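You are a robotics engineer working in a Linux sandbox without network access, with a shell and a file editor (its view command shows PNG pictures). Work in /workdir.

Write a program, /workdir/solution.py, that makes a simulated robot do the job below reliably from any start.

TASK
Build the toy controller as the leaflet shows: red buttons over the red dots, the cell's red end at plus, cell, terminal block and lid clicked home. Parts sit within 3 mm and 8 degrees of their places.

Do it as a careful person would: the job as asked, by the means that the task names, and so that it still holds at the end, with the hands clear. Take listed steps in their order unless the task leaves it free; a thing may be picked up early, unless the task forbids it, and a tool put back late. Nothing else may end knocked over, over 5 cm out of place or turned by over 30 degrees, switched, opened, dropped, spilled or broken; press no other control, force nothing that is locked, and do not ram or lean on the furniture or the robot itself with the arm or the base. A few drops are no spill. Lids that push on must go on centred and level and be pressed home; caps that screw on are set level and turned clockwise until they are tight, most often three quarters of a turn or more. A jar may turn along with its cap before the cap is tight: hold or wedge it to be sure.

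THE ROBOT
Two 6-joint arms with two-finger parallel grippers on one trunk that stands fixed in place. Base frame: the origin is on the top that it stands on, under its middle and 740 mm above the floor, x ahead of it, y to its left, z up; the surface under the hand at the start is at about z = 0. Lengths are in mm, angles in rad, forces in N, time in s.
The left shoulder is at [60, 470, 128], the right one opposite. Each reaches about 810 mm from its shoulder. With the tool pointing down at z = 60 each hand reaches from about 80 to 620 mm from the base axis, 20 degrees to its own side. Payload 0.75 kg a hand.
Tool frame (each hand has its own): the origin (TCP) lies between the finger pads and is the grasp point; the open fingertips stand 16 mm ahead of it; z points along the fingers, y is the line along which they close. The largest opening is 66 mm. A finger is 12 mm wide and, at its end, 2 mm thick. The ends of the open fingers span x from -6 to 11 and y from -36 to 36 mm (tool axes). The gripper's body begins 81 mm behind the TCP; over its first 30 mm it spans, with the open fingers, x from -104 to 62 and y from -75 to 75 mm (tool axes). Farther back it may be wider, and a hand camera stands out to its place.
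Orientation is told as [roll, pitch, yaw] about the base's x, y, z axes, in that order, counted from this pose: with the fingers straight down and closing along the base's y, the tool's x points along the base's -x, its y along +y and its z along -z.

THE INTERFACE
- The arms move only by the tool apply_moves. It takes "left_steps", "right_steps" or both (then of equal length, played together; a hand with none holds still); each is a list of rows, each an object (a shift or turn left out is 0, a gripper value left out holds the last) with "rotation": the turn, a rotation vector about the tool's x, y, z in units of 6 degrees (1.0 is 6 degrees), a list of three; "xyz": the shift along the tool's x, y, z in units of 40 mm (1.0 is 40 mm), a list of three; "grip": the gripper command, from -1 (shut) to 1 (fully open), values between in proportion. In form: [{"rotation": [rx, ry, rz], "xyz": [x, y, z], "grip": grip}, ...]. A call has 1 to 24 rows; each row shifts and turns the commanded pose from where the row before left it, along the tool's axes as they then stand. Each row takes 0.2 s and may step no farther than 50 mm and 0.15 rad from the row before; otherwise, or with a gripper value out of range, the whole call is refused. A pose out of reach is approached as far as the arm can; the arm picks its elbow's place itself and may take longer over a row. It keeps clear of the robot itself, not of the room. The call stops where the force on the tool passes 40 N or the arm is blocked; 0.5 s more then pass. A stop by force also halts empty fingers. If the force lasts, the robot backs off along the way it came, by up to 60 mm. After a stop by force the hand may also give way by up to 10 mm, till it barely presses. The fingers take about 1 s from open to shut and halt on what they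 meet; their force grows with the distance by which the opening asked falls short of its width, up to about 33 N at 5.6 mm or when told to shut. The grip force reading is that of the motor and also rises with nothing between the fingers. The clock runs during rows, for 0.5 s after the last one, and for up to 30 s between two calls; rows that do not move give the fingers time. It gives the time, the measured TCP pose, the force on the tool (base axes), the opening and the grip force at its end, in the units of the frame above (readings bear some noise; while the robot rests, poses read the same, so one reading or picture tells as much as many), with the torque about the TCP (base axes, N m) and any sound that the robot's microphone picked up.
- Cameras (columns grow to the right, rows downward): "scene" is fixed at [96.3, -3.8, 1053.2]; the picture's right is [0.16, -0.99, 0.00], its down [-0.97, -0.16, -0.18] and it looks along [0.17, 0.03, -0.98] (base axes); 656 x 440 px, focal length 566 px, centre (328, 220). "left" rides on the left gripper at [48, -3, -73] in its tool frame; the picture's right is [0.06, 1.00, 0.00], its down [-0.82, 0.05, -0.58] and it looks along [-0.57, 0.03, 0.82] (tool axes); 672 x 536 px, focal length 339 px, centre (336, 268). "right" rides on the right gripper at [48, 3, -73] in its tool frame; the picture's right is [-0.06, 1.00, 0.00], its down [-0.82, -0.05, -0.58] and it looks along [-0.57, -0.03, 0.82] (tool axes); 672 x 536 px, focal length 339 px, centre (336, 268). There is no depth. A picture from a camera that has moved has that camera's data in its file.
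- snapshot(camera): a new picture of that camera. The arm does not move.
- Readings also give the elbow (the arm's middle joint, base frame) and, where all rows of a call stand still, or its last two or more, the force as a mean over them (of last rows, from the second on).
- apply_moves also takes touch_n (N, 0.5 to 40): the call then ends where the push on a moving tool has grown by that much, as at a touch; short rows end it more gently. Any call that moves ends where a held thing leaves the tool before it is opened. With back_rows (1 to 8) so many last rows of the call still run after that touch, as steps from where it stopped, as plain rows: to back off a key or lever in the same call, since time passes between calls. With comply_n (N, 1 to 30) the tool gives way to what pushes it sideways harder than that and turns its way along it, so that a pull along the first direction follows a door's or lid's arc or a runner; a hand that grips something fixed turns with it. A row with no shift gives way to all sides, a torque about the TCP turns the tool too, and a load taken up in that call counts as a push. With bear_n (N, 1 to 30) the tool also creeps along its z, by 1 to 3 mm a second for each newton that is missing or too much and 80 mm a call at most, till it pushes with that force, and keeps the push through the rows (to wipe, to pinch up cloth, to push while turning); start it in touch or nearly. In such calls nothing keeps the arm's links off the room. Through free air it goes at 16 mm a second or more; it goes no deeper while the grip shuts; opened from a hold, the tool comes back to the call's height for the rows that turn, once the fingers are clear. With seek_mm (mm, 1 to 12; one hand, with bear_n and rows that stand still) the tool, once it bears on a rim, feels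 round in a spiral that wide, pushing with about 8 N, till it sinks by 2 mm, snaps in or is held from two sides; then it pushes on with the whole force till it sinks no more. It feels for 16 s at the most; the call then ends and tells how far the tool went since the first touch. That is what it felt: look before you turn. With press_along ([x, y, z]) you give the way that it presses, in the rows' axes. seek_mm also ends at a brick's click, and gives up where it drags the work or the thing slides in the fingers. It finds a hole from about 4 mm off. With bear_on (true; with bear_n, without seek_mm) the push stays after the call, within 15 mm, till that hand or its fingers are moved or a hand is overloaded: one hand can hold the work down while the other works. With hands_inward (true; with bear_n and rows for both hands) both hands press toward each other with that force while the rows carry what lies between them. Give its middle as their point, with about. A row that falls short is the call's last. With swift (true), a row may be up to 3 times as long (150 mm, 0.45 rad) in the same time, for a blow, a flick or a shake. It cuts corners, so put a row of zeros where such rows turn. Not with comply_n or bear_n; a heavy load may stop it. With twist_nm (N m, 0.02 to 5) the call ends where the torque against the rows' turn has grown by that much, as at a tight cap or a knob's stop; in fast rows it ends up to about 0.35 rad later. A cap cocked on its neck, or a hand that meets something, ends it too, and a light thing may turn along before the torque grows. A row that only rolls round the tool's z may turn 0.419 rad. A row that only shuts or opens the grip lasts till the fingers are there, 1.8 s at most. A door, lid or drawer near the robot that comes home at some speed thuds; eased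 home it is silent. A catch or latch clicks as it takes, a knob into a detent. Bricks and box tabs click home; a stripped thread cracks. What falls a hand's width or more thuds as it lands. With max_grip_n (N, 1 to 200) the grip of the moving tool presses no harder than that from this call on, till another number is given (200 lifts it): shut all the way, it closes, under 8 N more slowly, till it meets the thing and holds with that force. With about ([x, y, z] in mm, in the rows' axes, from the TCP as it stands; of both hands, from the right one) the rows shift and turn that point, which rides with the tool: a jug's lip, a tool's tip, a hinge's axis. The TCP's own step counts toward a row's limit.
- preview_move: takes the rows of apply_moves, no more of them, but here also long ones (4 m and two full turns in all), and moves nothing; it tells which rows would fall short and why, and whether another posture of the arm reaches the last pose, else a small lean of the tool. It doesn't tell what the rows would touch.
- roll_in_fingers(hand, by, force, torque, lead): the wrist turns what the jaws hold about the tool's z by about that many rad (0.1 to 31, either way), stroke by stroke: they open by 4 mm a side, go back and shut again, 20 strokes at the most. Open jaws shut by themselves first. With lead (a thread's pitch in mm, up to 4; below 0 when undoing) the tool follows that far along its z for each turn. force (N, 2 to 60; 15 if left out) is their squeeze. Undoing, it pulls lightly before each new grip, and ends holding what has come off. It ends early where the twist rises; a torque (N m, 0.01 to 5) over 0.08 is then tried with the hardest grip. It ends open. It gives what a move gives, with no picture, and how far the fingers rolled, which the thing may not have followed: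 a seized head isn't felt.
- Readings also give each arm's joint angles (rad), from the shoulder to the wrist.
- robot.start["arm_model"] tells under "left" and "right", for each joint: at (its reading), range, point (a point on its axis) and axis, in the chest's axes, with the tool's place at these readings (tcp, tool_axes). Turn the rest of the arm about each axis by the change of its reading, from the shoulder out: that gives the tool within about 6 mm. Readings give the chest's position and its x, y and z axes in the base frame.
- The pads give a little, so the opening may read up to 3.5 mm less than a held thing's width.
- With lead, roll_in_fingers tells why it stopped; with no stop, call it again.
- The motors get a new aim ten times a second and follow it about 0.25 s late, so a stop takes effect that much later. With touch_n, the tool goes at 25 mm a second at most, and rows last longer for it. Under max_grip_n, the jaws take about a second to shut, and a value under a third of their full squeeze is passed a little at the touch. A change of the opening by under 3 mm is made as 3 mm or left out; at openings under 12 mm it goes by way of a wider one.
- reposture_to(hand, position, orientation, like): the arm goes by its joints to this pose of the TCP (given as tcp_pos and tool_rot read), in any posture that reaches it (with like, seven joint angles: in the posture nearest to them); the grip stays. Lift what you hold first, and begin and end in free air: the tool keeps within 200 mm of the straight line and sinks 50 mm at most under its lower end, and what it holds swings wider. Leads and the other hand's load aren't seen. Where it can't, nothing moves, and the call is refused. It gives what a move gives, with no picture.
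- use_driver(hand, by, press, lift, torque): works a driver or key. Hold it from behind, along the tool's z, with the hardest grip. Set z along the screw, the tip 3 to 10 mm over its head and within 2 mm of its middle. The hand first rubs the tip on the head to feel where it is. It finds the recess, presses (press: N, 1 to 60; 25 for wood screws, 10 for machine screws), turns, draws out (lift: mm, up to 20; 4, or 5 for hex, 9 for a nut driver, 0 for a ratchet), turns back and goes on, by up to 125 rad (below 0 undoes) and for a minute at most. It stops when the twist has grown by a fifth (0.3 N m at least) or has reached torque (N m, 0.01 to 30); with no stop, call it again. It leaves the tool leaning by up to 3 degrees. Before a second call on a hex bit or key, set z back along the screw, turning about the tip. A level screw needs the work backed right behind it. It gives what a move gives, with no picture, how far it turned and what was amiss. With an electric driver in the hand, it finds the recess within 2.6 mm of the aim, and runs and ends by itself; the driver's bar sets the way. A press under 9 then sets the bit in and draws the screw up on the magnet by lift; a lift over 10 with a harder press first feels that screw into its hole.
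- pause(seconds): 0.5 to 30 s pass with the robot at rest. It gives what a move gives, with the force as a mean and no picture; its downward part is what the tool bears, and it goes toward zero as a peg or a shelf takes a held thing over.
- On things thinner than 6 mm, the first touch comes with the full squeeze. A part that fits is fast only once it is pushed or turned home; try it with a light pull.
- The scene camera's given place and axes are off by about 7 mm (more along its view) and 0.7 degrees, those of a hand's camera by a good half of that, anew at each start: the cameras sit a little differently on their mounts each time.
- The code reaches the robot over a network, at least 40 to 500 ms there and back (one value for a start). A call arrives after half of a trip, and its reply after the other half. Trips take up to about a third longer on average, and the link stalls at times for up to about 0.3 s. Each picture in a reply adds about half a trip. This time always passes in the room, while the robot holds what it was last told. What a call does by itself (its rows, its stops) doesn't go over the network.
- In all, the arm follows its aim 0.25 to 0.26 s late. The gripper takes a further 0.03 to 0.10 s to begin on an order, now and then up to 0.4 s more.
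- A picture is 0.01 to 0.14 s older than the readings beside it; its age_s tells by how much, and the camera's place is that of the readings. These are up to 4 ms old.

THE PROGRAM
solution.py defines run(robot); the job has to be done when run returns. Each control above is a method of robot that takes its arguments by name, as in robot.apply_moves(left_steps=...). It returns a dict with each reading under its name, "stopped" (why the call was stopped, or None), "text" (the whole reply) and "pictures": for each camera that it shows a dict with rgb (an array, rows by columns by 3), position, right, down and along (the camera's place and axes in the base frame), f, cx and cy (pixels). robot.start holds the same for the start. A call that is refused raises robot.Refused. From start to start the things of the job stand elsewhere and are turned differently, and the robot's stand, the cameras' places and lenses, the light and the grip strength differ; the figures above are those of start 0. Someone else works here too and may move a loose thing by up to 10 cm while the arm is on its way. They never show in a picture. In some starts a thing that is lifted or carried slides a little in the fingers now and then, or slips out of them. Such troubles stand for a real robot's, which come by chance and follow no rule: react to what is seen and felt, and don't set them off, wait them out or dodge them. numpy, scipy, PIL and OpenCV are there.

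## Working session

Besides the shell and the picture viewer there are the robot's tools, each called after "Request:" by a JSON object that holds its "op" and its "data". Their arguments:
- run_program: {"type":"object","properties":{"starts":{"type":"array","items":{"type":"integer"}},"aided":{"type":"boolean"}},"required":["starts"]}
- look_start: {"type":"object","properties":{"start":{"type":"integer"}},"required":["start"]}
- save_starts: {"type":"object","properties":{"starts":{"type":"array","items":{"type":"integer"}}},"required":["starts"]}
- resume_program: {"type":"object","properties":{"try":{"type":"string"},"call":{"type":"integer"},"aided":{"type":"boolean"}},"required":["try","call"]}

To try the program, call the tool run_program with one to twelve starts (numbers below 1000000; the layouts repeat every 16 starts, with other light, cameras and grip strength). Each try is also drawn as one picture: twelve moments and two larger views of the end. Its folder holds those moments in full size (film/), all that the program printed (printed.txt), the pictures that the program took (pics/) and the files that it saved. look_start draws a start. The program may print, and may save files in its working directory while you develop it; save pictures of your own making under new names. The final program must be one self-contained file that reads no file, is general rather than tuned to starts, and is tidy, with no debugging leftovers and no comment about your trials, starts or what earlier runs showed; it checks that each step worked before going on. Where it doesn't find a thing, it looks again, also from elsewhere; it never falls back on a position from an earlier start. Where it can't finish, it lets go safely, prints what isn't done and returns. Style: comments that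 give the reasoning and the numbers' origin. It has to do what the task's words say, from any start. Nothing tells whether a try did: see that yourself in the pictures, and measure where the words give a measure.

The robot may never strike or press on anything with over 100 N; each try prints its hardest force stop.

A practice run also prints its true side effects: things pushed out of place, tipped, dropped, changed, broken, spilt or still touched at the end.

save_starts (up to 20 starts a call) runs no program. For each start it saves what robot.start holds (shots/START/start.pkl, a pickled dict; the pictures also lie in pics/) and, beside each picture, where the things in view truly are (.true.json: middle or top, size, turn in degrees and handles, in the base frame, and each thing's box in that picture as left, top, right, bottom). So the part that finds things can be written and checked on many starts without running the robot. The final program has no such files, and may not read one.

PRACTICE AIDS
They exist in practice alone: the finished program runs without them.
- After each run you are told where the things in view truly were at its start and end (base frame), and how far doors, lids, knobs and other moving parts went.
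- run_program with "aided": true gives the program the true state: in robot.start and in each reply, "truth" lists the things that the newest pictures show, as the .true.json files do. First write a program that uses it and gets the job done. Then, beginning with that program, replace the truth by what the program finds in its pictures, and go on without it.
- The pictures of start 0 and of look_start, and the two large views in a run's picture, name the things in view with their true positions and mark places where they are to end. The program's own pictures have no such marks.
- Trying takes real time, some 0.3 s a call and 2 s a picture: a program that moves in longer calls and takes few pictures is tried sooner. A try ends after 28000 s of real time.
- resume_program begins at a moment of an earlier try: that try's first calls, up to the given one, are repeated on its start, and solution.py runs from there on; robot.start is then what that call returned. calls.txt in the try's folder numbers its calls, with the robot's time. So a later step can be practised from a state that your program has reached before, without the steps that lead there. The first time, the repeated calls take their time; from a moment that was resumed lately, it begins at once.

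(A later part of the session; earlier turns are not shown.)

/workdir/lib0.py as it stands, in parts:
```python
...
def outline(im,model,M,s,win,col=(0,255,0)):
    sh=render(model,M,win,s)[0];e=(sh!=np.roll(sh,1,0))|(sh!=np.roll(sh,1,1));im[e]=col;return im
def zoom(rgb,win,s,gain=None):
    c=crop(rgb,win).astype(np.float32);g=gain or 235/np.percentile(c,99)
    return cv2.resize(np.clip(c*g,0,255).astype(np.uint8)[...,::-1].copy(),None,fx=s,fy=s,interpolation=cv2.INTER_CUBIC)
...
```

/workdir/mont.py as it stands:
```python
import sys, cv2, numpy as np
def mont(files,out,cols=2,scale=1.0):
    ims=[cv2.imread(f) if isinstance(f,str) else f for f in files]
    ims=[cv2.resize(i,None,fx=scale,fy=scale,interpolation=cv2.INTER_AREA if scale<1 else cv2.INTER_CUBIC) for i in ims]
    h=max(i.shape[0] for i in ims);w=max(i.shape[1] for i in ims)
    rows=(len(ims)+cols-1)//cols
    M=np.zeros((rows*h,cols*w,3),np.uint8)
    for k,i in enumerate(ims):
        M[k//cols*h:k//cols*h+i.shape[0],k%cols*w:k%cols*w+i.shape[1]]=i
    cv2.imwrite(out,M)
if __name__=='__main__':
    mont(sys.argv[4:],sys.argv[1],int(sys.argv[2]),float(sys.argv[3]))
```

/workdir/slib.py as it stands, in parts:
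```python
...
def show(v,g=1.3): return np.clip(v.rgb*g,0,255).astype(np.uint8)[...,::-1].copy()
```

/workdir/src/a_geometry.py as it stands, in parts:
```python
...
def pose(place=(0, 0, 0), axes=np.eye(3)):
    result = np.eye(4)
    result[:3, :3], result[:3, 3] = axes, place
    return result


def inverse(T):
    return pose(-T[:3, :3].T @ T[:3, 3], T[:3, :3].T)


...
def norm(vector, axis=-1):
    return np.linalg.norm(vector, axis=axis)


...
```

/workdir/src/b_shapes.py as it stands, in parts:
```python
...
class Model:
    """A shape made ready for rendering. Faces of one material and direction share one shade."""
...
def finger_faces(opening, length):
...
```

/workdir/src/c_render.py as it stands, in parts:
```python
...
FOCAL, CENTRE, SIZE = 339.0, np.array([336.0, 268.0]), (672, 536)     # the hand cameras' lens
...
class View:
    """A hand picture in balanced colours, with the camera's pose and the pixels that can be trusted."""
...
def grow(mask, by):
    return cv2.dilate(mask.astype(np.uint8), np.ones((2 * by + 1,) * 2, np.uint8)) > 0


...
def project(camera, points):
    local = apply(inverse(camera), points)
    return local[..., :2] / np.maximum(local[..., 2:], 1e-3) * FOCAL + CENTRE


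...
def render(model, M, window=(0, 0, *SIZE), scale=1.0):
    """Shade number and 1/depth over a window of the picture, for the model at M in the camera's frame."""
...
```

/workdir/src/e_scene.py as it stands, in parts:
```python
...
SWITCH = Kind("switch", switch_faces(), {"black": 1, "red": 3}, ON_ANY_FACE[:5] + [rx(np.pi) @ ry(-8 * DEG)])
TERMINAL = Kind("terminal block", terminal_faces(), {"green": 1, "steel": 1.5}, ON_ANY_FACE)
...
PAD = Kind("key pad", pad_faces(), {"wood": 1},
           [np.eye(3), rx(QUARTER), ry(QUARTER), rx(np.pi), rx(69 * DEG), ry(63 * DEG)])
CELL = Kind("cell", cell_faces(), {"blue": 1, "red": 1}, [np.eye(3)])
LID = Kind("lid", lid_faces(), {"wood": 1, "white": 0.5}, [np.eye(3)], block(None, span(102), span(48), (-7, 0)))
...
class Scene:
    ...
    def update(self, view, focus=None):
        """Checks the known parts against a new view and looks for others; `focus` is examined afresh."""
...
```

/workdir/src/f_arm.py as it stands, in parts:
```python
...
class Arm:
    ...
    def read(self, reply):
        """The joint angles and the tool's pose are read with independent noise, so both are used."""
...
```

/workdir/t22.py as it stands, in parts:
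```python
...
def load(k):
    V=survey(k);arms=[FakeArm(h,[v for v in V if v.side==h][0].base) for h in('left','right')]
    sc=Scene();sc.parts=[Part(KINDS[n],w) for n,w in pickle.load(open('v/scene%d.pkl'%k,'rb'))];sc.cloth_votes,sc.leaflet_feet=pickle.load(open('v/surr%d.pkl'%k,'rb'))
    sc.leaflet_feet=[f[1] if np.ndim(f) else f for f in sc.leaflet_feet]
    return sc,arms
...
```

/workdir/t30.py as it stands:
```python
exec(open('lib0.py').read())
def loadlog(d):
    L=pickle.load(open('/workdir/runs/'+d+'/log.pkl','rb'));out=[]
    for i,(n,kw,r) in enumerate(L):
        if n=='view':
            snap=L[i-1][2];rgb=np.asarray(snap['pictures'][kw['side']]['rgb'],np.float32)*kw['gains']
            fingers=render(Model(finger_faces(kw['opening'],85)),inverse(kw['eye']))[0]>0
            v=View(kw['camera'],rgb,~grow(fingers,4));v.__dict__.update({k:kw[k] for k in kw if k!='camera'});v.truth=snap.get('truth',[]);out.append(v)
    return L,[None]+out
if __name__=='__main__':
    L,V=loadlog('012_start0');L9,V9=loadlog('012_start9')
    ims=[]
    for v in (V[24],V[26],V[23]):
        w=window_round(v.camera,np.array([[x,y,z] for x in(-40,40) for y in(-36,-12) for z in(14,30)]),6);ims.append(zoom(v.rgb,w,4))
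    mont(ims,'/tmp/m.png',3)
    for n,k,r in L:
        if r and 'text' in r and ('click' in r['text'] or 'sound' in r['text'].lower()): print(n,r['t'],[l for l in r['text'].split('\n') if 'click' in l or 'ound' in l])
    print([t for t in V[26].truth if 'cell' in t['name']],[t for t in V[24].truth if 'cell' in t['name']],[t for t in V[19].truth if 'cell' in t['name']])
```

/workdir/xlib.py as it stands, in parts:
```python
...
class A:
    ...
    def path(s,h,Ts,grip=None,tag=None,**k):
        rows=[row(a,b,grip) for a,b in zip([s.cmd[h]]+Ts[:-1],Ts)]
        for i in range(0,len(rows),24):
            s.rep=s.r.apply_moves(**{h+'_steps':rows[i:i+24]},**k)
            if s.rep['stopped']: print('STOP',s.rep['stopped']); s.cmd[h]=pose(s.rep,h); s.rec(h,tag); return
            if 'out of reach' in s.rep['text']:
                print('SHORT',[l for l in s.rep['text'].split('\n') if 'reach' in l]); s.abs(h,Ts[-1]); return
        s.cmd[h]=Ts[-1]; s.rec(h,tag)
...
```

Request:
{"op": "run_program", "data": {"starts": [0,9,1,3,4,8], "aided": true}}

```text
start 0: the program ran to its end; ended at 262 s after 147 calls; force stops 0; side effects: none; picture: runs/013_start0/film.png
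truly, at the start (base frame, mm): large micro switch middle [303.0, 322.0, 20.0], turned 154.0 degrees; large micro switch middle [169.0, 199.0, 9.0], turned -59.0 degrees; large micro switch middle [208.0, 250.0, 20.0], turned -80.0 degrees; large micro switch middle [313.0, 376.0, 5.0], turned 166.0 degrees; large micro switch middle [355.0, 312.0, 20.0], turned 177.0 degrees; large micro switch middle [336.0, 147.0, 20.0], turned 100.0 degrees; large micro switch middle [463.0, 216.0, 20.0], turned -5.0 degrees; large micro switch middle [374.0, 269.0, 20.0], turned -96.0 degrees; wooden key pad middle [268.0, -150.0, 21.0], turned -90.0 degrees; wooden key pad middle [290.0, -192.0, 21.0], turned -69.0 degrees; wooden key pad middle [453.0, -174.0, 21.0], turned 14.0 degrees; wooden key pad middle [431.0, -204.0, 21.0], turned -166.0 degrees; wooden key pad middle [399.0, -307.0, 21.0], turned 167.0 degrees; wooden key pad middle [362.0, -153.0, 21.0], turned -145.0 degrees; wooden key pad middle [375.0, -242.0, 21.0], turned 147.0 degrees; rechargeable cell middle [348.0, 211.0, 18.0], turned 20.0 degrees
truly, at the end (base frame, mm): large micro switch middle [303.0, 322.0, 20.0], turned 154.0 degrees; large micro switch middle [169.0, 199.0, 9.0], turned -59.0 degrees; large micro switch middle [208.0, 250.0, 20.0], turned -80.0 degrees; large micro switch middle [313.0, 376.0, 5.0], turned 166.0 degrees; large micro switch middle [355.0, 312.0, 20.0], turned 177.0 degrees; large micro switch middle [310.0, 215.0, 20.0], turned 104.0 degrees; large micro switch middle [463.0, 216.0, 20.0], turned -5.0 degrees; large micro switch middle [374.0, 269.0, 20.0], turned -96.0 degrees; wooden key pad middle [268.0, -150.0, 21.0], turned -90.0 degrees; wooden key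 pad middle [290.0, -192.0, 21.0], turned -69.0 degrees; wooden key pad middle [453.0, -174.0, 21.0], turned 14.0 degrees; wooden key pad middle [301.0, -320.0, 21.0], turned -118.0 degrees; wooden key pad middle [431.0, -204.0, 21.0], turned -166.0 degrees; wooden key pad middle [399.0, -307.0, 21.0], turned 167.0 degrees; wooden key pad middle [362.0, -153.0, 21.0], turned -145.0 degrees; wooden key pad middle [375.0, -242.0, 21.0], turned 147.0 degrees
wall 586 cpu 61

start 9: the program ran to its end; ended at 274 s after 153 calls; force stops 0; side effects: none; picture: runs/013_start9/film.png
truly, at the start (base frame, mm): large micro switch middle [209.0, 276.0, 20.0], turned 117.0 degrees; large micro switch middle [162.0, 219.0, 9.0], turned 19.0 degrees; large micro switch middle [216.0, 219.0, 20.0], turned -41.0 degrees; large micro switch middle [250.0, 334.0, 9.0], turned -88.0 degrees; large micro switch middle [485.0, 93.0, 20.0], turned 17.0 degrees; large micro switch middle [363.0, 110.0, 20.0], turned -7.0 degrees; large micro switch middle [491.0, 257.0, 20.0], turned 136.0 degrees; large micro switch middle [381.0, 250.0, 20.0], turned -36.0 degrees; wooden key pad middle [437.0, -195.0, 21.0], turned 130.0 degrees; wooden key pad middle [476.0, -240.0, 21.0], turned -68.0 degrees; wooden key pad middle [439.0, -296.0, 21.0], turned 111.0 degrees; wooden key pad middle [259.0, -306.0, 21.0], turned -2.0 degrees; wooden key pad middle [388.0, -339.0, 21.0], turned 146.0 degrees; wooden key pad middle [299.0, -250.0, 21.0], turned 52.0 degrees; wooden key pad middle [300.0, -314.0, 21.0], turned -72.0 degrees; wooden key pad middle [389.0, -271.0, 21.0], turned -146.0 degrees
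truly, at the end (base frame, mm): large micro switch middle [209.0, 276.0, 20.0], turned 117.0 degrees; large micro switch middle [162.0, 219.0, 9.0], turned 19.0 degrees; large micro switch middle [216.0, 219.0, 20.0], turned -41.0 degrees; large micro switch middle [250.0, 334.0, 9.0], turned -88.0 degrees; large micro switch middle [485.0, 93.0, 20.0], turned 17.0 degrees; large micro switch middle [363.0, 110.0, 20.0], turned -7.0 degrees; large micro switch middle [491.0, 257.0, 20.0], turned 136.0 degrees; large micro switch middle [381.0, 250.0, 20.0], turned -36.0 degrees; wooden key pad middle [476.0, -240.0, 21.0], turned -67.0 degrees; wooden key pad middle [439.0, -296.0, 21.0], turned 111.0 degrees; wooden key pad middle [259.0, -306.0, 21.0], turned -2.0 degrees; wooden key pad middle [388.0, -339.0, 21.0], turned 146.0 degrees; wooden key pad middle [299.0, -250.0, 21.0], turned 52.0 degrees; wooden key pad middle [300.0, -314.0, 21.0], turned -72.0 degrees; wooden key pad middle [389.0, -271.0, 21.0], turned -146.0 degrees; rechargeable cell middle [260.0, -31.0, 26.0], turned -90.0 degrees
wall 618 cpu 71

start 1: the program ran to its end; ended at 3316 s after 1727 calls; force stops 3, the hardest at 40 N; side effects: none; picture: runs/013_start1/film.png
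truly, at the start (base frame, mm): large micro switch middle [279.0, 199.0, 20.0], turned 132.0 degrees; large micro switch middle [164.0, 162.0, 9.0], turned -41.0 degrees; large micro switch middle [208.0, 67.0, 20.0], turned 77.0 degrees; large micro switch middle [308.0, 270.0, 9.0], turned -88.0 degrees; large micro switch middle [320.0, 97.0, 20.0], turned 136.0 degrees; large micro switch middle [522.0, 62.0, 5.0], turned -98.0 degrees; large micro switch middle [428.0, 213.0, 20.0], turned 137.0 degrees; large micro switch middle [321.0, 48.0, 20.0], turned -101.0 degrees; wooden key pad middle [345.0, -312.0, 21.0], turned -43.0 degrees; wooden key pad middle [417.0, -245.0, 21.0], turned -179.0 degrees; wooden key pad middle [427.0, -378.0, 21.0], turned 169.0 degrees; wooden key pad middle [450.0, -336.0, 21.0], turned -174.0 degrees; wooden key pad middle [297.0, -238.0, 21.0], turned 24.0 degrees; wooden key pad middle [303.0, -412.0, 21.0], turned 83.0 degrees; wooden key pad middle [256.0, -335.0, 21.0], turned 122.0 degrees; wooden key pad middle [318.0, -350.0, 21.0], turned -46.0 degrees
truly, at the end (base frame, mm): large micro switch middle [287.0, -13.0, 23.0], turned 90.0 degrees; large micro switch middle [289.0, -41.0, 29.0], turned -91.0 degrees; large micro switch middle [312.0, -37.0, 26.0], turned 0.0 degrees; large micro switch middle [264.0, -36.0, 23.0], turned 180.0 degrees; large micro switch middle [321.0, 85.0, 20.0], turned 136.0 degrees; large micro switch middle [522.0, 62.0, 5.0], turned -98.0 degrees; large micro switch middle [428.0, 202.0, 20.0], turned 136.0 degrees; large micro switch middle [318.0, 45.0, 20.0], turned -109.0 degrees; wooden key pad middle [340.0, -325.0, 16.0], turned -23.0 degrees; wooden key pad middle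 [436.0, -359.0, 21.0], turned 169.0 degrees; wooden key pad middle [450.0, -315.0, 21.0], turned -174.0 degrees; wooden key pad middle [315.0, -280.0, 21.0], turned 24.0 degrees; wooden key pad middle [340.0, -426.0, 21.0], turned 85.0 degrees; wooden key pad middle [259.0, -345.0, 21.0], turned 122.0 degrees; wooden key pad middle [298.0, -382.0, 21.0], turned -46.0 degrees; rechargeable cell middle [339.0, 140.0, 18.0], turned -69.0 degrees
wall 6544 cpu 927

start 3: the program ran to its end; ended at 1395 s after 865 calls; force stops 2, the hardest at 43 N; side effects: none; picture: runs/013_start3/film.png
truly, at the start (base frame, mm): large micro switch middle [189.0, 220.0, 9.0], turned -65.0 degrees; large micro switch middle [220.0, 168.0, 20.0], turned 97.0 degrees; large micro switch middle [151.0, 83.0, 9.0], turned 163.0 degrees; large micro switch middle [220.0, 275.0, 9.0], turned -60.0 degrees; large micro switch middle [325.0, 113.0, 20.0], turned -105.0 degrees; large micro switch middle [390.0, 152.0, 20.0], turned -53.0 degrees; large micro switch middle [487.0, 46.0, 20.0], turned -118.0 degrees; large micro switch middle [486.0, 209.0, 20.0], turned 75.0 degrees; wooden key pad middle [268.0, -250.0, 21.0], turned -90.0 degrees; wooden key pad middle [472.0, -247.0, 21.0], turned 28.0 degrees; wooden key pad middle [465.0, -333.0, 21.0], turned 21.0 degrees; wooden key pad middle [434.0, -395.0, 21.0], turned -114.0 degrees; wooden key pad middle [316.0, -305.0, 21.0], turned -144.0 degrees; wooden key pad middle [455.0, -288.0, 21.0], turned 124.0 degrees; wooden key pad middle [376.0, -332.0, 21.0], turned -116.0 degrees; wooden key pad middle [349.0, -409.0, 21.0], turned 127.0 degrees
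truly, at the end (base frame, mm): large micro switch middle [189.0, 220.0, 9.0], turned -65.0 degrees; large micro switch middle [220.0, 172.0, 20.0], turned 95.0 degrees; large micro switch middle [246.0, -139.0, 29.0], turned -60.0 degrees; large micro switch middle [225.0, 275.0, 9.0], turned -59.0 degrees; large micro switch middle [225.0, -98.0, 25.0], turned 120.0 degrees; large micro switch middle [387.0, 153.0, 20.0], turned -53.0 degrees; large micro switch middle [487.0, 45.0, 20.0], turned -118.0 degrees; large micro switch middle [487.0, 208.0, 20.0], turned 73.0 degrees; wooden key pad middle [268.0, -251.0, 21.0], turned -90.0 degrees; wooden key pad middle [472.0, -248.0, 21.0], turned 28.0 degrees; wooden key pad middle [465.0, -334.0, 21.0], turned 21.0 degrees; wooden key pad middle [434.0, -396.0, 21.0], turned -114.0 degrees; wooden key pad middle [316.0, -306.0, 21.0], turned -144.0 degrees; wooden key pad middle [455.0, -289.0, 21.0], turned 124.0 degrees; wooden key pad middle [376.0, -333.0, 21.0], turned -116.0 degrees; wooden key pad middle [349.0, -410.0, 21.0], turned 127.0 degrees
solution.py:1239: RuntimeWarning: divide by zero encountered in divide
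  self.gains = MAT_COLOUR / np.median(rgb[mat], 0)
solution.py:1241: RuntimeWarning: invalid value encountered in multiply
  rgb, self.q = rgb * self.gains, reading
solution.py:455: RuntimeWarning: invalid value encountered in multiply
  known = np.dstack([real * outside[..., None], outside])
solution.py:460: RuntimeWarning: invalid value encountered in subtract
  A, wanted, weight = cover[used], (real - behind)[used], np.ones(used.sum(), np.float32)
wall 2766 cpu 353

start 4: the program ran to its end; ended at 296 s after 180 calls; force stops 0; side effects: none; picture: runs/013_start4/film.png
truly, at the start (base frame, mm): large micro switch middle [215.0, 388.0, 9.0], turned -123.0 degrees; large micro switch middle [179.0, 172.0, 5.0], turned -83.0 degrees; large micro switch middle [166.0, 225.0, 9.0], turned -87.0 degrees; large micro switch middle [178.0, 336.0, 5.0], turned -124.0 degrees; large micro switch middle [405.0, 225.0, 20.0], turned -1.0 degrees; large micro switch middle [361.0, 169.0, 20.0], turned 177.0 degrees; large micro switch middle [439.0, 167.0, 20.0], turned 169.0 degrees; large micro switch middle [495.0, 161.0, 20.0], turned 0.0 degrees; wooden key pad middle [254.0, -227.0, 21.0], turned 180.0 degrees; wooden key pad middle [409.0, -183.0, 21.0], turned -74.0 degrees; wooden key pad middle [368.0, -217.0, 21.0], turned 60.0 degrees; wooden key pad middle [311.0, -239.0, 21.0], turned -59.0 degrees; wooden key pad middle [409.0, -333.0, 10.0], turned 158.0 degrees; rechargeable cell middle [296.0, 213.0, 18.0], turned -156.0 degrees; terminal block middle [487.0, 189.0, 17.0], turned 3.0 degrees; controller lid middle [459.0, -2.0, 22.0], turned -98.0 degrees
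truly, at the end (base frame, mm): large micro switch middle [188.0, 458.0, 9.0], turned -174.0 degrees; large micro switch middle [21.0, 192.0, 5.0], turned -84.0 degrees; large micro switch middle [20.0, 246.0, 9.0], turned -84.0 degrees; large micro switch middle [4.0, 352.0, 5.0], turned -84.0 degrees; large micro switch middle [228.0, 322.0, 20.0], turned 4.0 degrees; large micro switch middle [191.0, 262.0, 20.0], turned -178.0 degrees; large micro switch middle [267.0, 268.0, 20.0], turned 175.0 degrees; large micro switch middle [322.0, 268.0, 20.0], turned 5.0 degrees; wooden key pad middle [119.0, -147.0, 20.0], turned -167.0 degrees; wooden key pad middle [296.0, 105.0, 22.0], turned 0.0 degrees; wooden key pad middle [295.0, -69.0, 21.0], turned -66.0 degrees; wooden key pad middle [120.0, 138.0, 46.0], turned 33.0 degrees; wooden key pad middle [149.0, 187.0, 22.0], turned 74.0 degrees; wooden key pad middle [409.0, -333.0, 10.0], turned 158.0 degrees; wooden key pad middle [276.0, -333.0, 10.0], turned -32.0 degrees; wooden key pad middle [86.0, 162.0, 51.0], turned -10.0 degrees
wall 651 cpu 65

start 8: the program ran to its end; ended at 352 s after 253 calls; force stops 0; side effects: pad key4 is still touched; picture: runs/013_start8/film.png
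truly, at the start (base frame, mm): large micro switch middle [302.0, 275.0, 5.0], turned 23.0 degrees; large micro switch middle [204.0, 158.0, 20.0], turned 161.0 degrees; large micro switch middle [164.0, 127.0, 9.0], turned -62.0 degrees; large micro switch middle [292.0, 293.0, 9.0], turned -60.0 degrees; large micro switch middle [431.0, 29.0, 20.0], turned -41.0 degrees; large micro switch middle [445.0, 86.0, 20.0], turned -86.0 degrees; large micro switch middle [409.0, 95.0, 20.0], turned 82.0 degrees; large micro switch middle [481.0, 170.0, 20.0], turned 140.0 degrees; wooden key pad middle [426.0, -347.0, 21.0], turned -155.0 degrees; wooden key pad middle [342.0, -420.0, 21.0], turned 39.0 degrees; wooden key pad middle [380.0, -330.0, 21.0], turned -60.0 degrees; wooden key pad middle [435.0, -270.0, 21.0], turned -166.0 degrees; wooden key pad middle [383.0, -268.0, 21.0], turned -122.0 degrees; wooden key pad middle [401.0, -424.0, 21.0], turned 40.0 degrees; wooden key pad middle [290.0, -414.0, 21.0], turned -52.0 degrees; wooden key pad middle [479.0, -280.0, 21.0], turned -143.0 degrees
truly, at the end (base frame, mm): large micro switch middle [302.0, 275.0, 5.0], turned 23.0 degrees; large micro switch middle [204.0, 158.0, 20.0], turned 161.0 degrees; large micro switch middle [164.0, 127.0, 9.0], turned -62.0 degrees; large micro switch middle [292.0, 293.0, 9.0], turned -60.0 degrees; large micro switch middle [431.0, 29.0, 20.0], turned -41.0 degrees; large micro switch middle [445.0, 86.0, 20.0], turned -86.0 degrees; large micro switch middle [409.0, 95.0, 20.0], turned 82.0 degrees; large micro switch middle [481.0, 170.0, 20.0], turned 139.0 degrees; wooden key pad middle [426.0, -347.0, 21.0], turned -155.0 degrees; wooden key pad middle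 [342.0, -420.0, 21.0], turned 39.0 degrees; wooden key pad middle [296.0, -401.0, 132.0], turned -162.0 degrees; wooden key pad middle [401.0, -424.0, 21.0], turned 40.0 degrees; wooden key pad middle [290.0, -414.0, 21.0], turned -52.0 degrees; rechargeable cell middle [479.0, 110.0, 18.0], turned -95.0 degrees; terminal block middle [367.0, 88.0, 17.0], turned 172.0 degrees; controller lid middle [286.0, -91.0, 42.0], turned -166.0 degrees
wall 724 cpu 74
```

```bash
cd /workdir
cat > show.sh <<'E'
#!/bin/bash
# show.sh run from to
grep -v "^   look" runs/$1/debug.txt | sed -n "$2,$3p" | sed -E 's/ +/ /g; s/\[ /[/g; s/ \]/]/g' | cut -c1-${4:-170}
E
chmod +x show.sh; ./show.sh 013_start0 1 75
```

```text
found [1, 1, 8, 1, 8]
PLAN cell [-195.14 64.54 18.18] [0. 0. 1.] 0.95 left cell 1.99 None 72.5
take cell [-1.11 0.22 0.96]
opening 12.6 14.1 32.7
at grasp [0.64 0.01 0.41 0. -0.16 0.56] 2.06
held [-0.35 0.19 0.57 -0.04 1.37 -0.13] 0.45 2.06
held [-0.94 0.13 1.4 -0.88 -0.5 0.33] 0.55 1.05
fixture [-0.31 0.16 -0. -0. -0. 0.2] 0.46
held [0.28 0.04 -0.67 -0.28 2. 0.1] 0.3 1.17
fixture [-0.32 0.29 -0. -0. -0. 0.22] 0.38
align 0 [-0.6 -2.09 13.51 0. -0.01 -0.06] 2.12
held [0.05 -0.16 -0.24 0.34 0.37 0.02] 0.17 1.16
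fixture [-0.34 0.27 -0. -0. -0. 0.15] 0.34
align 1 [0.01 0.66 15.72 -0. 0.03 0.15] 0.72
held [-0. -0.03 -0.01 -0.51 1.01 -0.18] 0.21 1.17
fixture [-0.32 0.31 -0. -0. -0. 0.21] 0.31
align 2 [0.82 0.09 13.31 -0. 0.14 0.14] 0.8
held [-0.02 -0.09 -0.01 0.22 0.91 -0.2] 0.22 1.16
fixture [-0.34 0.23 -0. -0. -0. 0.18] 0.29
align 3 [-0.09 0.67 13.97 -0. 0.05 -0.02] 0.68
held [0.89 -0.11 -1.38 -0.53 2.44 -0.36] 0.47 1.18
fixture [-0.6 0.37 -0. -0. -0. 0.2] 0.27
down [-0.54 -0.14 4.73 -0. 2.84 0.4] [-1.2, 1.8, 4.8] 0
fixture [-0.71 0.16 -0. -0. -0. -0.06] 0.26
RESULT cell [-0.44 -0.02 3.99 -0.95 2.98 0.59] 0.82 0.73 0.95
 TEXT heard: snap
PRESS 8 [1.59 0.36 -4.44 0.24 -0.8 0.34] 0
PRESS 14 [1.8 0.43 -4.42 0.35 -0.99 0.28] 0
PRESS 20 [2.18 0.64 -4.48 0.48 -1.33 0.13] 0
PRESS 26 [1.86 0.91 -4.92 0.61 -1.45 0.12] 0
PRESS 30 [2.22 1.14 -4.84 0.72 -1.79 0.] 0
fixture [-0.84 0.03 0. 0.01 0. 0.08] 0.23
RESULT cell [-0.12 -4.82 8.1 -0.31 -14.96 -6.25] 2.22 1.11 -0.16
PLAN terminal block [-156.9 -17.85 16.88] [-0.02 1. -0.] 0.93 left None 4.37 [-0.18 0.68 -0.71] 126.0
PLAN terminal block [-157.13 -17.84 16.39] [-0. -1. -0.01] 0.75 left None 4.5 None 134.3
take terminal block [0.43 0.49 -0.75]
opening 20.8 21.8 32.7
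at grasp [0.54 0.19 -0.75 0.02 -0.09 -0.02] 1.25
held [-0.64 0.06 0.99 -0.37 -2.08 -0.17] 0.13 1.18
held [-0.69 -0.03 0.61 0. -1.96 0.22] 0.27 0.2
put down [1.56 0.63 -0.63]
PLAN terminal block [-162.8 90.15 17.91] [-0.01 0. 1.] 0.84 left terminal block 0.79 [-0.56 0.08 -0.82] 163.5
PLAN terminal block [-163.54 90.47 18.36] [0. 0. 1.] 0.87 left terminal block 0.78 None 170.9
take terminal block [0.18 -1.17 -0.86]
opening 20.8 21.8 33.1
at grasp [0.88 -0.06 -1.03 -0. 0.06 -0.3] 1.29
held [-0.81 0.2 1.8 -1.49 0.14 -0.83] 0.21 1.3
held [-0.42 0.3 2.05 -0.83 7.08 -0.71] 0.46 0.75
fixture [-0.77 -0.1 0. 0. 0. 0.01] 0.17
held [0.23 -0.12 -1.84 0.31 -9.31 1.61] 0.57 0.39
fixture [-0.8 -0.03 -0. 0. 0. -0.] 0.17
align 0 [0.56 -0.52 6.82 9.01 -0.72 -1.26] 0.96
held [-0.8 -0.03 1.71 1.03 1.97 0.49] 0.22 0.6
fixture [-0.56 -0.26 -0. 0. 0. -0.04] 0.17
align 1 [1.07 -0.24 12.82 0.55 -0.35 -0.08] 1.13
held [-1.04 0.21 2.67 -0.43 3.54 -0.63] 0.29 0.51
fixture [-0.61 -0.3 0. 0. 0. -0.04] 0.17
align 2 [-0.76 -1.1 6.46 -0.04 0.24 -0.13] 1.13
held [-0.86 0.22 2.48 -0.53 4.43 -0.65] 0.31 0.48
fixture [-0.76 -0.21 0. 0. -0. -0.03] 0.17
align 3 [-0.94 -0.95 5.66 -0.18 0.37 -0.18] 1.01
held [-1.38 0.15 3.14 0.25 2.41 0.] 0.3 0.38
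fixture [-0.73 -0.15 0. 0. -0. -0.05] 0.17
align 4 [-0.49 0.73 6.63 -0.01 -0. 0.27] 0.78
held [0.91 0.02 0.05 0.1 9.41 -0.19] 0.62 0.64
fixture [-0.08 -0.02 0. 0. -0. -0.06] 0.17
down [0.12 -3.23 5.12 -13.46 -1.25 -0.5] [1.5, -1.0, 3.9] 0
held [-4.74 0.63 7.26 -1.97 -8.41 -1.3] 1.2 0.43
fixture [-0.64 0.17 0. 0. -0. -0.01] 0.17
held [1.01 -0.39 -2.3 2.09 -1.74 1.03] 0.28 0.76
fixture [-0.55 -0.1 0. 0. 0. 0.] 0.17
align 0 [-0.14 -0.45 7.39 -0.18 -0.08 0.47] 0.56
held [1.04 -0.36 -2.39 1.8 -1.86 0.89] 0.27 0.74
fixture [-0.57 -0.07 -0. 0. -0. -0.01] 0.17
align 1 [0.23 -0.51 7.71 -0.03 -0.06 -0.09] 0.53
```

```bash
cd /workdir; ./show.sh 013_start0 76 120;  grep -n -E "look #|^(down|RESULT|at grasp|align)" runs/013_start0/debug.txt | awk '{printf "%s ", ($2=="look"? $3 : substr($1,index($1,":")+1))}'
```

```text
held [0.74 -0.35 -1.68 2.01 -1.34 0.99] 0.24 0.75
fixture [-0.38 -0.2 -0. 0. -0. -0.01] 0.17
down [1.11 -0.65 1.8 0.07 -0.23 -0.15] [2.5, -2.3, 8.7] 0
push 8 [1.51 -0.38 1.92 0.24 -0.4 -0.2] 0
push 14 [2.59 0.23 1.59 0.52 -0.88 -0.23] 0
push 20 [3.94 1.35 0.17 0.96 -1.46 -0.32] 0
push 26 [4.45 1.78 -0.52 1.07 -1.68 -0.28] 0
push 30 [4.54 2.53 -0.85 1.24 -2.06 -0.25] 0
fixture [-0.84 -0.33 -0. 0. -0. 0.02] 0.17
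RESULT terminal block [1.54 -0.13 1.78 -3.03 -11.34 0.74] 1.84 0.53 0.85
PRESS 8 [0.88 0.64 -1.15 -0.14 -0.35 0.08] 0
 TEXT heard: snap
PRESS 14 [1.4 1.03 -2.06 -0.07 -0.74 0.15] 0
PRESS 20 [1.51 1.18 -2.31 0.04 -0.96 0.12] 0
PRESS 26 [1.76 1.31 -2.38 0.24 -1.35 0.02] 0
PRESS 30 [2.03 1.23 -2.2 0.23 -1.51 -0.02] 0
fixture [-0.74 -0.15 0. 0. 0. 0.03] 0.17
RESULT terminal block [-0.17 -0.28 1.19 2.01 0.42 0.22] 0.24 1.01 0.24
END
#1 #2 #3 #4 #5 #6 #7 #8 #9 #10 #11 #12 #13 #14 #15 #16 #17 #18 #19 #20 #21 #22 at #23 #24 align #25 align #26 align #27 align #28 down #29 RESULT #30 #31 RESULT #32 #33 #34 at #35 #36 #37 #38 #39 at #40 #41 align #42 align #43 align #44 align #45 align #46 down #47 #48 align #49 align #50 down #51 RESULT #52 #53 RESULT 
```

```bash
cd /workdir; cat > t32.py <<'E'
exec(open('t30.py').read().split("if __name__")[0])
KINDS={k.name:k for k in (CELL,TERMINAL,SWITCH,PAD,LID)}
def tile(v,point=None,r=30,size=360,model=None,where=None,label='',gain=None):
    if v.held and point is None:
        where=v.camera@inverse(v.eye)@v.held[1] if where is None else where;model=KINDS[v.held[0]].model;point=where[:3,3]
    if point is None: point=(v.camera@inverse(v.eye)@pose([3.5,0,16]))[:3,3]
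    c=project(v.camera,np.array(point,float));R=int(r*FOCAL/norm(v.camera[:3,3]-point))
    c=np.clip(c,R,np.array(SIZE)-R);win=(int(c[0])-R,int(c[1])-R,int(c[0])+R,int(c[1])+R);s=size/(2*R)
    im=cv2.resize(zoom(v.rgb,win,1,gain),(size,size),interpolation=cv2.INTER_CUBIC)
    if model is not None: outline(im,model,inverse(v.camera)@where,s,win,(0,255,255))
    cv2.putText(im,str(label),(3,16),0,.55,(255,255,255),2);return im
if __name__=='__main__':
    L,V=loadlog(sys.argv[1]);ims=[]
    for a in sys.argv[3:]:
        n,*p=a.split(':');ims.append(tile(V[int(n)],np.array(eval(p[0]),float) if p else None,float(sys.argv[2]),label=n))
    mont(ims,'/tmp/m.png',min(5,len(ims)))
E
python3 t32.py 013_start0 28 31:0,-24,21 39 40 41 42 45 46 50 51:0,24,21 53:0,24,21
```

```text
(no output)
```

View /tmp/m.png

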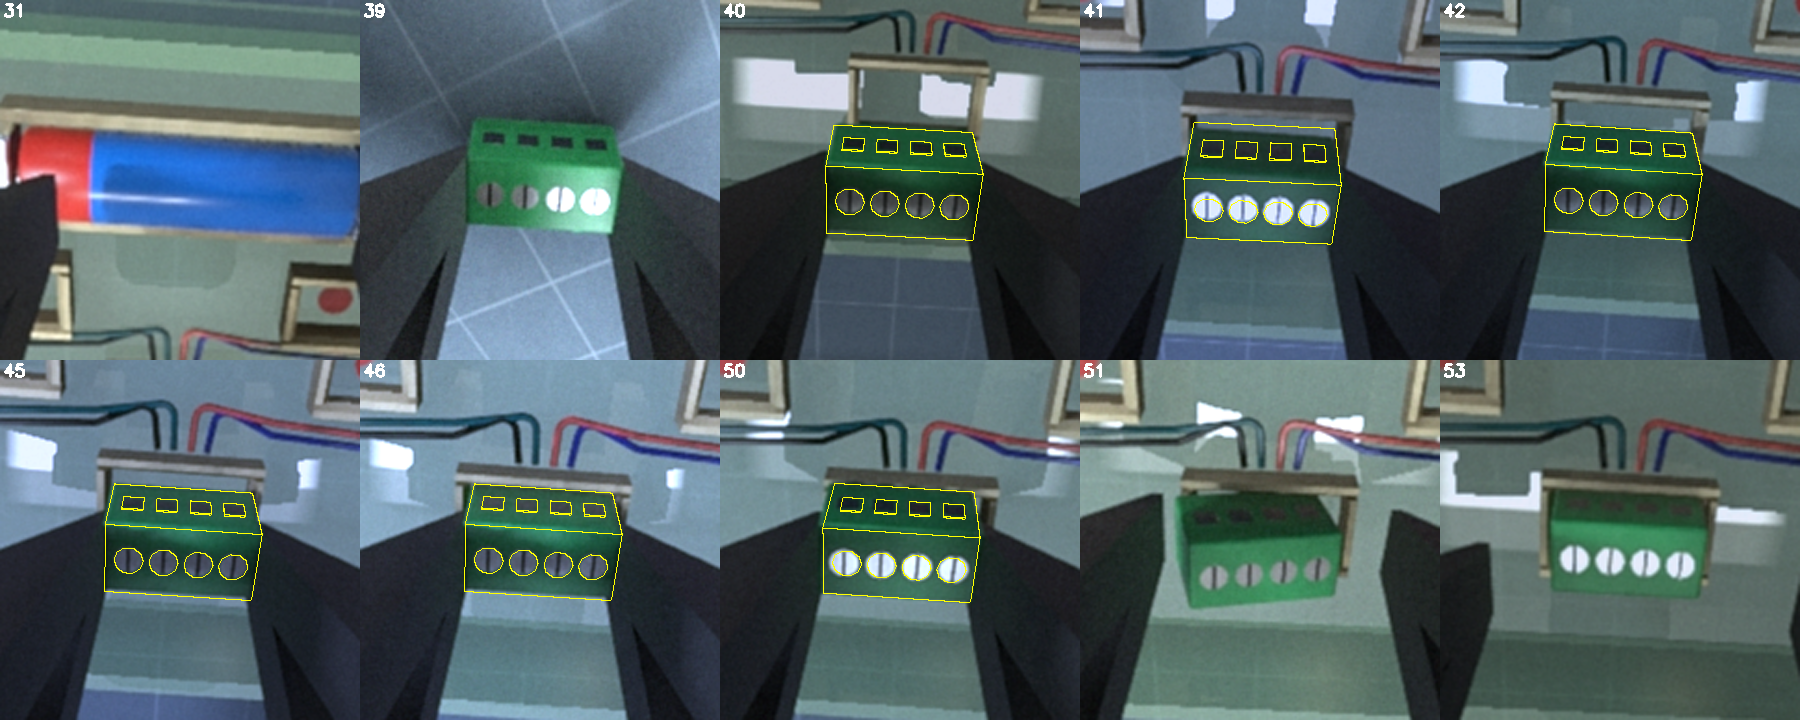

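```bash
cd /workdir; ./show.sh 013_start9 1 400 130 | grep -v -E "^(fixture|held)" | head -n 42; echo ======;  ./show.sh 013_start1 1 400 130 | grep -v -E "^(fixture)" | head -n 62
```

```text
found [1, 1, 8, 1, 8]
PLAN cell [-236.45 2.05 17.71] [0.02 0. 1.] 0.96 left cell 2.12 None 70.0
take cell [-0.74 0.22 0.23]
opening 12.5 14.1 33.3
at grasp [-0.63 0.07 -0.38 -0. -0.48 -0.05] 1.31
align 0 [0.35 -0.33 13.07 0. -0.12 -0.17] 0.4
down [-0.65 -0.35 4.57 -0.01 2.72 0.01] [0.8, -3.7, 6.5] 0
RESULT cell [-0.34 -0.09 3.03 -1.14 2.58 0.2] 0.59 0.77 0.94
 TEXT heard: snap
PRESS 8 [2.48 1.31 -3.68 0.2 -0.8 -0.09] 0
PRESS 14 [2.43 1.37 -3.76 0.24 -0.88 -0.09] 0
PRESS 20 [2.61 1.59 -4.03 0.33 -1.1 -0.09] 0
PRESS 26 [2.52 2.27 -4.03 0.47 -1.51 -0.04] 0
PRESS 30 [2.76 2.4 -4.21 0.55 -1.62 -0.1] 0
RESULT cell [-0.92 2.87 3.82 20.47 -10.98 6.64] 2.59 1.01 0.16
PLAN terminal block [-219.94 123.12 16.72] [0. 1. 0.01] 0.97 left None 4.33 [0.53 -0.47 -0.71] 117.5
PLAN terminal block [-220.04 123.21 16.29] [0. 1. -0.] 0.86 left None 4.53 None 126.1
PLAN terminal block [-220.09 123.14 16.36] [-0. -1. -0.01] 0.79 left None 5.63 None 139.5
take terminal block [-0.67 0.3 0.48]
opening 20.7 21.8 32.5
at grasp [0.67 -0.12 -0.76 1.36 0.14 1.12] 0.54
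put down [1.73 -0.14 -0.11]
PLAN terminal block [-207.96 129.73 17.92] [0. 0.01 1.] 0.95 left terminal block 0.98 [-0.61 0.36 -0.71] 169.1
PLAN terminal block [-208.13 129.87 18.44] [0. 0.02 1.] 0.83 left terminal block 0.99 None 172.9
take terminal block [-0.65 0.36 -0.36]
opening 20.7 21.8 32.4
at grasp [-0.17 -0.08 -0.47 0.02 -0.07 -0.71] 1.32
align 0 [0.42 0.54 6.36 -0.01 0.16 -0.04] 0.55
align 1 [-0.12 -0.18 6.96 -0.14 -0.32 0.15] 0.23
down [-0.4 2.61 6.54 -4.35 -2.12 -0.17] [3.3, -7.4, 8.5] 0
align 0 [-0.27 -4.3 5.68 -0.17 0. -0.27] 4.38
align 1 [-1.28 6.19 7.77 0.02 -0.07 0.42] 6.27
align 2 [-0.3 0.08 7.57 -0. 0.05 0.02] 0.31
down [0.18 0.74 4.39 0.03 -0.25 -0.03] [0.3, -1.7, 9.4] 0
align 0 [-0.68 1.28 5.85 0.07 -0.06 -0.07] 1.3
align 1 [0.68 0.23 7.84 -0.01 -0.1 0.06] 0.7
align 2 [0.21 -0.53 8.24 0.15 0.06 -0.03] 0.52
down [-0.23 0.16 1.56 0.36 -0.18 -0.17] [1.2, -5.7, 8.2] 0
push 8 [0.15 0.27 1.19 0.31 -0.18 -0.17] 0
 TEXT heard: snap
push 14 [0.52 0.31 0.66 0.43 -0.51 -0.2] 0
push 20 [0.76 0.66 0.37 0.67 -0.93 -0.19] 0
======
found [1, 1, 8, 1, 8]
PLAN switch [-298.3 145.21 18.7] [0. -0. 1.] 0.89 left left switch 3 0.7 None 86.1
take switch [0.97 0.45 0.59]
opening 8.8 9.7 32.6
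at grasp [0.46 0.3 -0.26 0.01 0.09 -0.96] 0.75
held [-1.75 0.37 5.63 0.09 3.81 -0.34] 1.26 0.72
held [1.42 -0.37 -6.27 0.74 -6.73 1.79] 1.87 0.97
held [0.06 0.03 0.58 0.84 4.42 -0.24] 0.78 1.06
align 0 [-2.94 4.21 17.74 -1.06 4.08 0.81] 4.25
held [-1.41 0.19 -3.52 1.53 -10.06 -0.07] 3.2 1.56
align 1 [1.97 -3.45 8.95 -3.12 -9.6 -1.32] 4.16
held [1.94 -0.63 -3.36 -2.42 -4.46 -1.03] 1.08 0.75
align 2 [-1.84 -4.03 14.61 4.62 -6.13 0.5] 3.46
held [1.03 -0.32 -1.72 -2.31 2.18 -0.81] 0.45 1.08
align 3 [-0.46 -0.39 7.2 2.74 13.33 0.26] 2.67
held [0.64 -0.21 -5.52 -0.48 -11.9 0.33] 2.67 1.65
align 4 [-2.85 -0.14 9.85 -0.22 -11.27 0.46] 1.6
held [-1.7 0.68 7.32 0.1 9.69 -0.26] 2.61 0.98
align 5 [0.23 1.16 4.2 0.1 14.23 -0.77] 2.22
held [0.02 -0.02 -0.25 0.01 -0.12 -0.15] 0.1 1.02
down [1.44 1.33 4.07 0.27 14.07 -0.56] [-1.4, 5.5, 17.9] 0
held [-0.74 -0.09 -0.55 0.87 -4.33 -0.06] 1.11 0.91
held [-1.37 0.41 0.13 -0.79 -5.6 0.07] 1.46 1.55
align 0 [1.47 4.62 7.62 0.89 -5.56 0.44] 4.84
held [0.68 -0.08 0.74 0.76 4.15 -0.4] 1.13 1.15
align 1 [0.6 -6.4 8.12 -0.91 4.4 -0.1] 6.56
held [1.15 0.07 0.18 -0.59 -7.79 0.17] 1.77 1.77
align 2 [-3.53 3.6 9.47 1.49 -7.94 0.45] 3.9
held [-1.92 0.12 3.64 0.18 9.65 0.] 1.83 0.88
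align 3 [1.52 -3.19 6.8 -0.46 10.09 -0.59] 3.4
held [1. -0.07 -3.85 -0.52 -10.7 0.24] 1.94 1.79
align 4 [-3.64 2.83 11.22 0.57 -10.82 0.28] 2.97
held [-0.22 0.35 3.39 -0.24 12.44 -0.51] 2.41 0.87
align 5 [0.62 0.5 3.79 0.5 13.07 0.14] 1.55
held [0.5 -0.1 -0.64 -0.25 1.07 0.01] 0.24 0.98
down [0.83 0.56 3.46 0.56 12.98 0.12] [2.0, -1.4, 9.7] 0
held [-1.06 0.02 1.44 1.62 -2.31 -0.29] 0.52 0.79
held [0.43 0.06 -0.11 -0.13 -9.8 0.43] 1.62 1.9
align 0 [-1.33 2.99 5.44 0.9 -9.75 -0.31] 3.2
held [0.25 -0.17 -1.67 -0.16 7.07 -0.29] 1.16 0.93
align 1 [1.82 -8.42 8.89 -0.56 9.53 -0.47] 8.61
held [-2.12 0.36 0.62 0.74 -8.98 0.42] 2.08 1.62
align 2 [1.93 0.83 6.9 -0.88 -8.33 -0.98] 3.32
held [1.67 -0.14 1.1 0.33 9.77 -0.35] 2.44 1.0
align 3 [-0.41 0.97 10.11 -0.46 9.19 0.52] 1.9
held [3.36 -0.89 -6.74 -1.17 -10.97 -0.19] 2.16 1.88
align 4 [-5.02 -1.74 13.57 1.99 -10.54 0.96] 3.91
held [-1.54 0.23 1.23 -0.11 2.09 0.97] 1.08 1.03
align 5 [-0.13 4.18 10.96 -0.02 5.82 -1.02] 4.43
held [-0.37 0.03 1.72 0.19 3.47 0.66] 0.76 0.89
down [2.13 5.04 6.98 -0.48 9.04 -1.89] [-0.5, -0.1, 17.2] 0
held [-0.49 0.31 1.48 0.68 0.56 -0.48] 0.32 0.87
held [1.39 -0.05 -3.14 -1.35 -10.12 -0.09] 1.76 1.65
align 0 [-3.18 3.23 10.17 2.01 -10.18 0.78] 3.66
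held [-1.66 0.33 4.45 0.63 8.23 -0.74] 1.62 0.88
align 1 [2.06 -3.52 7.02 -1. 10.13 0.24] 3.69
held [0.34 -0.06 -5.61 0.89 -11.96 0.53] 2.88 1.56
align 2 [-0.57 -1.55 12.17 -1.55 -12.75 -0.08] 1.78
held [-1.29 0.05 5.68 -0.03 8.44 0.55] 2.16 0.87
align 3 [-1.39 2.28 7.59 -0.48 8.69 -0.28] 2.77
held [3.1 -1.25 -9.08 0.38 -4.53 -0.66] 1.78 1.48
align 4 [-1.81 -2.04 14.19 -1.83 -6.52 1.31] 2.63
```

```bash
cd /workdir; cat > lk.sh <<'E'
#!/bin/bash
grep -E "look #|^(down|RESULT|at grasp|put down|TROUBLE)" runs/$1/debug.txt | awk '{if($1=="look"){n=$2}else{printf "%s:%s ",n,$1}}' | cut -c1-${2:-900}; echo
E
chmod +x lk.sh; ./lk.sh 013_start1 500; ./lk.sh 013_start3 500; ./lk.sh 013_start4; ./lk.sh 013_start8; python3 t32.py 013_start1 28 22 23 24 25 26 27 28 29 30 31
```

```text
#22:at #30:down #38:down #46:down #54:down #54:TROUBLE #55:put #59:at #67:down #75:down #83:down #91:down #91:TROUBLE #92:put #96:at #104:down #112:down #120:down #121:RESULT #123:at #131:down #139:down #144:TROUBLE #145:put #149:at #156:down #157:RESULT #159:at #166:down #174:down #182:down #188:down #189:RESULT #191:at #199:down #207:down #215:down #217:TROUBLE #218:put #225:at #233:down #241:down #249:down #254:down #254:TROUBLE #255:put #259:at #264:down #268:down #274:down #282:down #282:TR

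#23:at #28:down #29:RESULT #31:at #35:down #42:down #50:down #54:TROUBLE #55:put #59:at #66:down #74:down #79:down #87:down #87:TROUBLE #88:put #92:at #92:TROUBLE #93:put #97:at #100:down #102:TROUBLE #103:put #107:at #112:down #120:down #128:down #134:down #134:TROUBLE #135:put #139:at #139:TROUBLE #140:put #144:at #144:TROUBLE #145:put #149:at #149:TROUBLE #150:put #154:at #158:down #163:TROUBLE #164:put #168:at #168:TROUBLE #169:put #173:at #180:TROUBLE #181:put #186:at #194:down #202:down #2

#23:at #28:down #29:RESULT #31:RESULT #33:at #40:down #41:RESULT #43:at #49:down #50:RESULT #52:at #57:down #58:RESULT #60:at #68:down #69:RESULT 

#22:at #27:down #28:RESULT #30:RESULT #32:at #40:down #48:down #55:down #60:down #60:TROUBLE #60:TROUBLE #60:TROUBLE #60:TROUBLE #60:TROUBLE #60:TROUBLE #60:TROUBLE #60:TROUBLE #60:TROUBLE #60:TROUBLE #60:TROUBLE #60:TROUBLE #60:TROUBLE #60:TROUBLE #60:TROUBLE #60:TROUBLE #60:TROUBLE #60:TROUBLE #60:TROUBLE #60:TROUBLE #60:TROUBLE #60:TROUBLE #60:TROUBLE #60:TROUBLE #60:TROUBLE #60:TROUBLE #60:TROUBLE #60:TROUBLE #60:TROUBLE #60:TROUBLE #60:TROUBLE #60:TROUBLE #60:TROUBLE #60:TROUBLE #60:TROUBLE #60:TROUBLE #60:TROUBLE #60:TROUBLE #60:TROUBLE #60:TROUBLE #60:TROUBLE #60:TROUBLE #60:TROUBLE #60:TROUBLE #60:TROUBLE #60:TROUBLE #60:TROUBLE #60:TROUBLE #60:TROUBLE #60:TROUBLE #60:TROUBLE #60:TROUBLE 
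Still running in the background as job /tmp/bash_jobs.1000/375cf6bd8794 (pid 3879).
```

View /tmp/m.png

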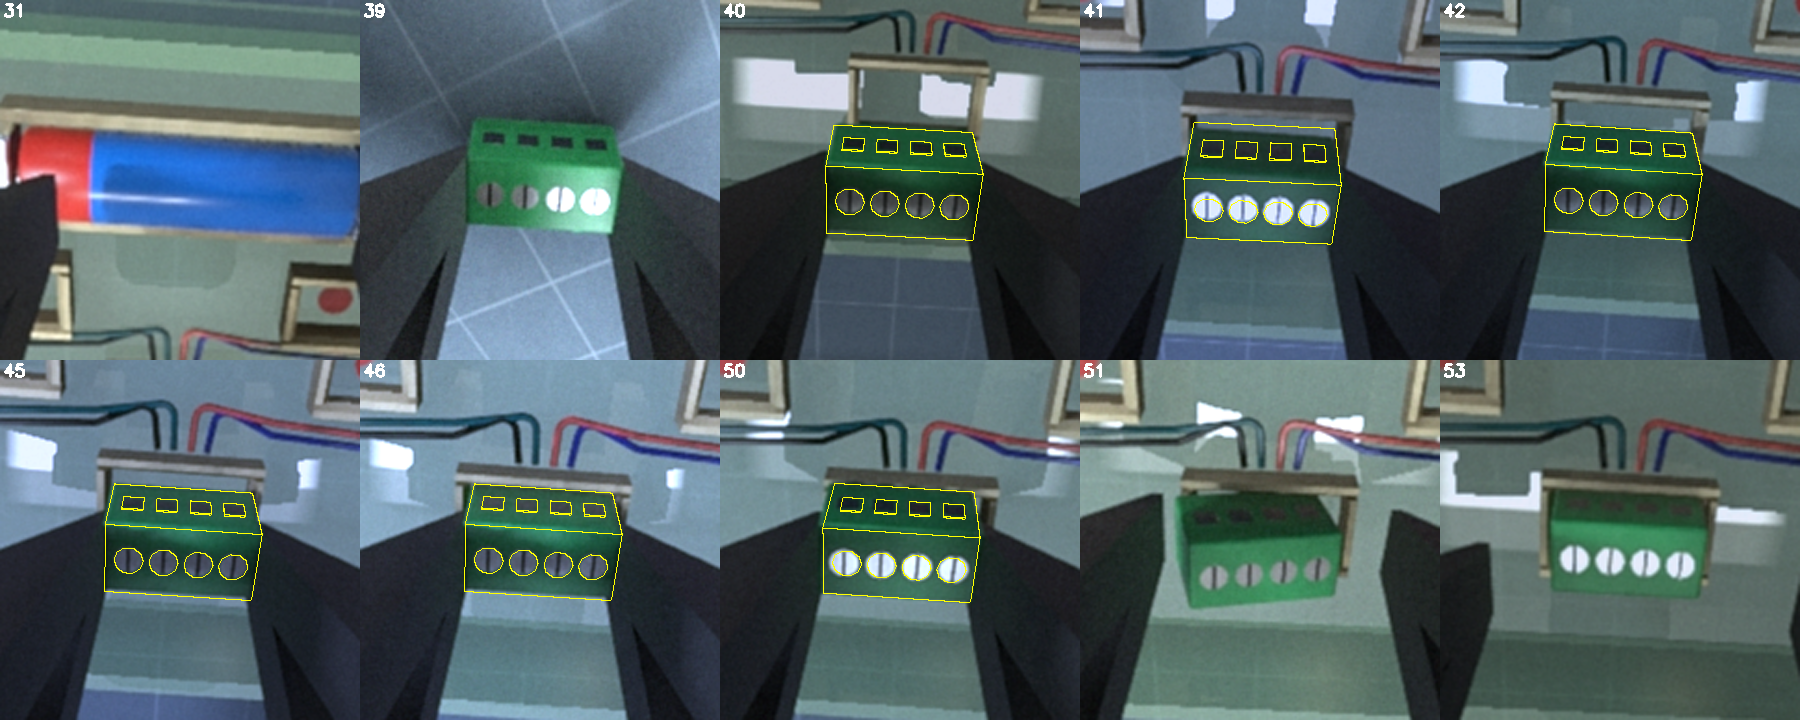

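```bash
cd /workdir; free -g | head -2; ls -la runs/013_start*/log.pkl; cat > t30.py <<'E'
exec(open('lib0.py').read())
class Views:
    def __init__(s,d):
        s.d='/workdir/runs/'+d+'/'
        if not os.path.exists(s.d+'light.pkl'):
            L=pickle.load(open(s.d+'log.pkl','rb'))
            for n,k,r in L: r.pop('pictures',None)
            pickle.dump(L,open(s.d+'light.pkl','wb'));os.remove(s.d+'log.pkl')
        s.L=pickle.load(open(s.d+'light.pkl','rb'));s.meta=[None]+[k for n,k,r in s.L if n=='view']
        s.files=[None]+sorted([f for f in glob.glob(s.d+'pics/*.png') if not os.path.basename(f).startswith('000')],key=lambda f:int(os.path.basename(f).split('_')[0]))
    def __len__(s): return len(s.meta)
    def __getitem__(s,i):
        kw=s.meta[i];rgb=cv2.imread(s.files[i])[...,::-1].astype(np.float32)*kw['gains']
        fingers=render(Model(finger_faces(kw['opening'],85)),inverse(kw['eye']))[0]>0
        v=View(kw['camera'],rgb,~grow(fingers,4));v.__dict__.update({k:kw[k] for k in kw if k!='camera'});v.tool=v.camera@inverse(v.eye);return v
def loadlog(d):
    V=Views(d);return V.L,V
E
timeout 200 python3 t32.py 013_start1 28 22 23 24 25 26 27 28 29 30 31; ls runs/013_start1/pics | wc -l;  grep -c "look #" runs/013_start1/debug.txt
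```

```text
               total        used        free      shared  buff/cache   available
Mem:               3           0           3           0           0           3
-rw-r--r-- 1 agent agent  60925095 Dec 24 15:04 runs/013_start0/log.pkl
-rw-r--r-- 1 agent agent 808743383 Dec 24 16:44 runs/013_start1/log.pkl
-rw-r--r-- 1 agent agent 374128053 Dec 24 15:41 runs/013_start3/log.pkl
-rw-r--r-- 1 agent agent  78359117 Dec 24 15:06 runs/013_start4/log.pkl
-rw-r--r-- 1 agent agent  69036996 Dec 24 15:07 runs/013_start8/log.pkl
-rw-r--r-- 1 agent agent  63115118 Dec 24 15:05 runs/013_start9/log.pkl
1484
739
```

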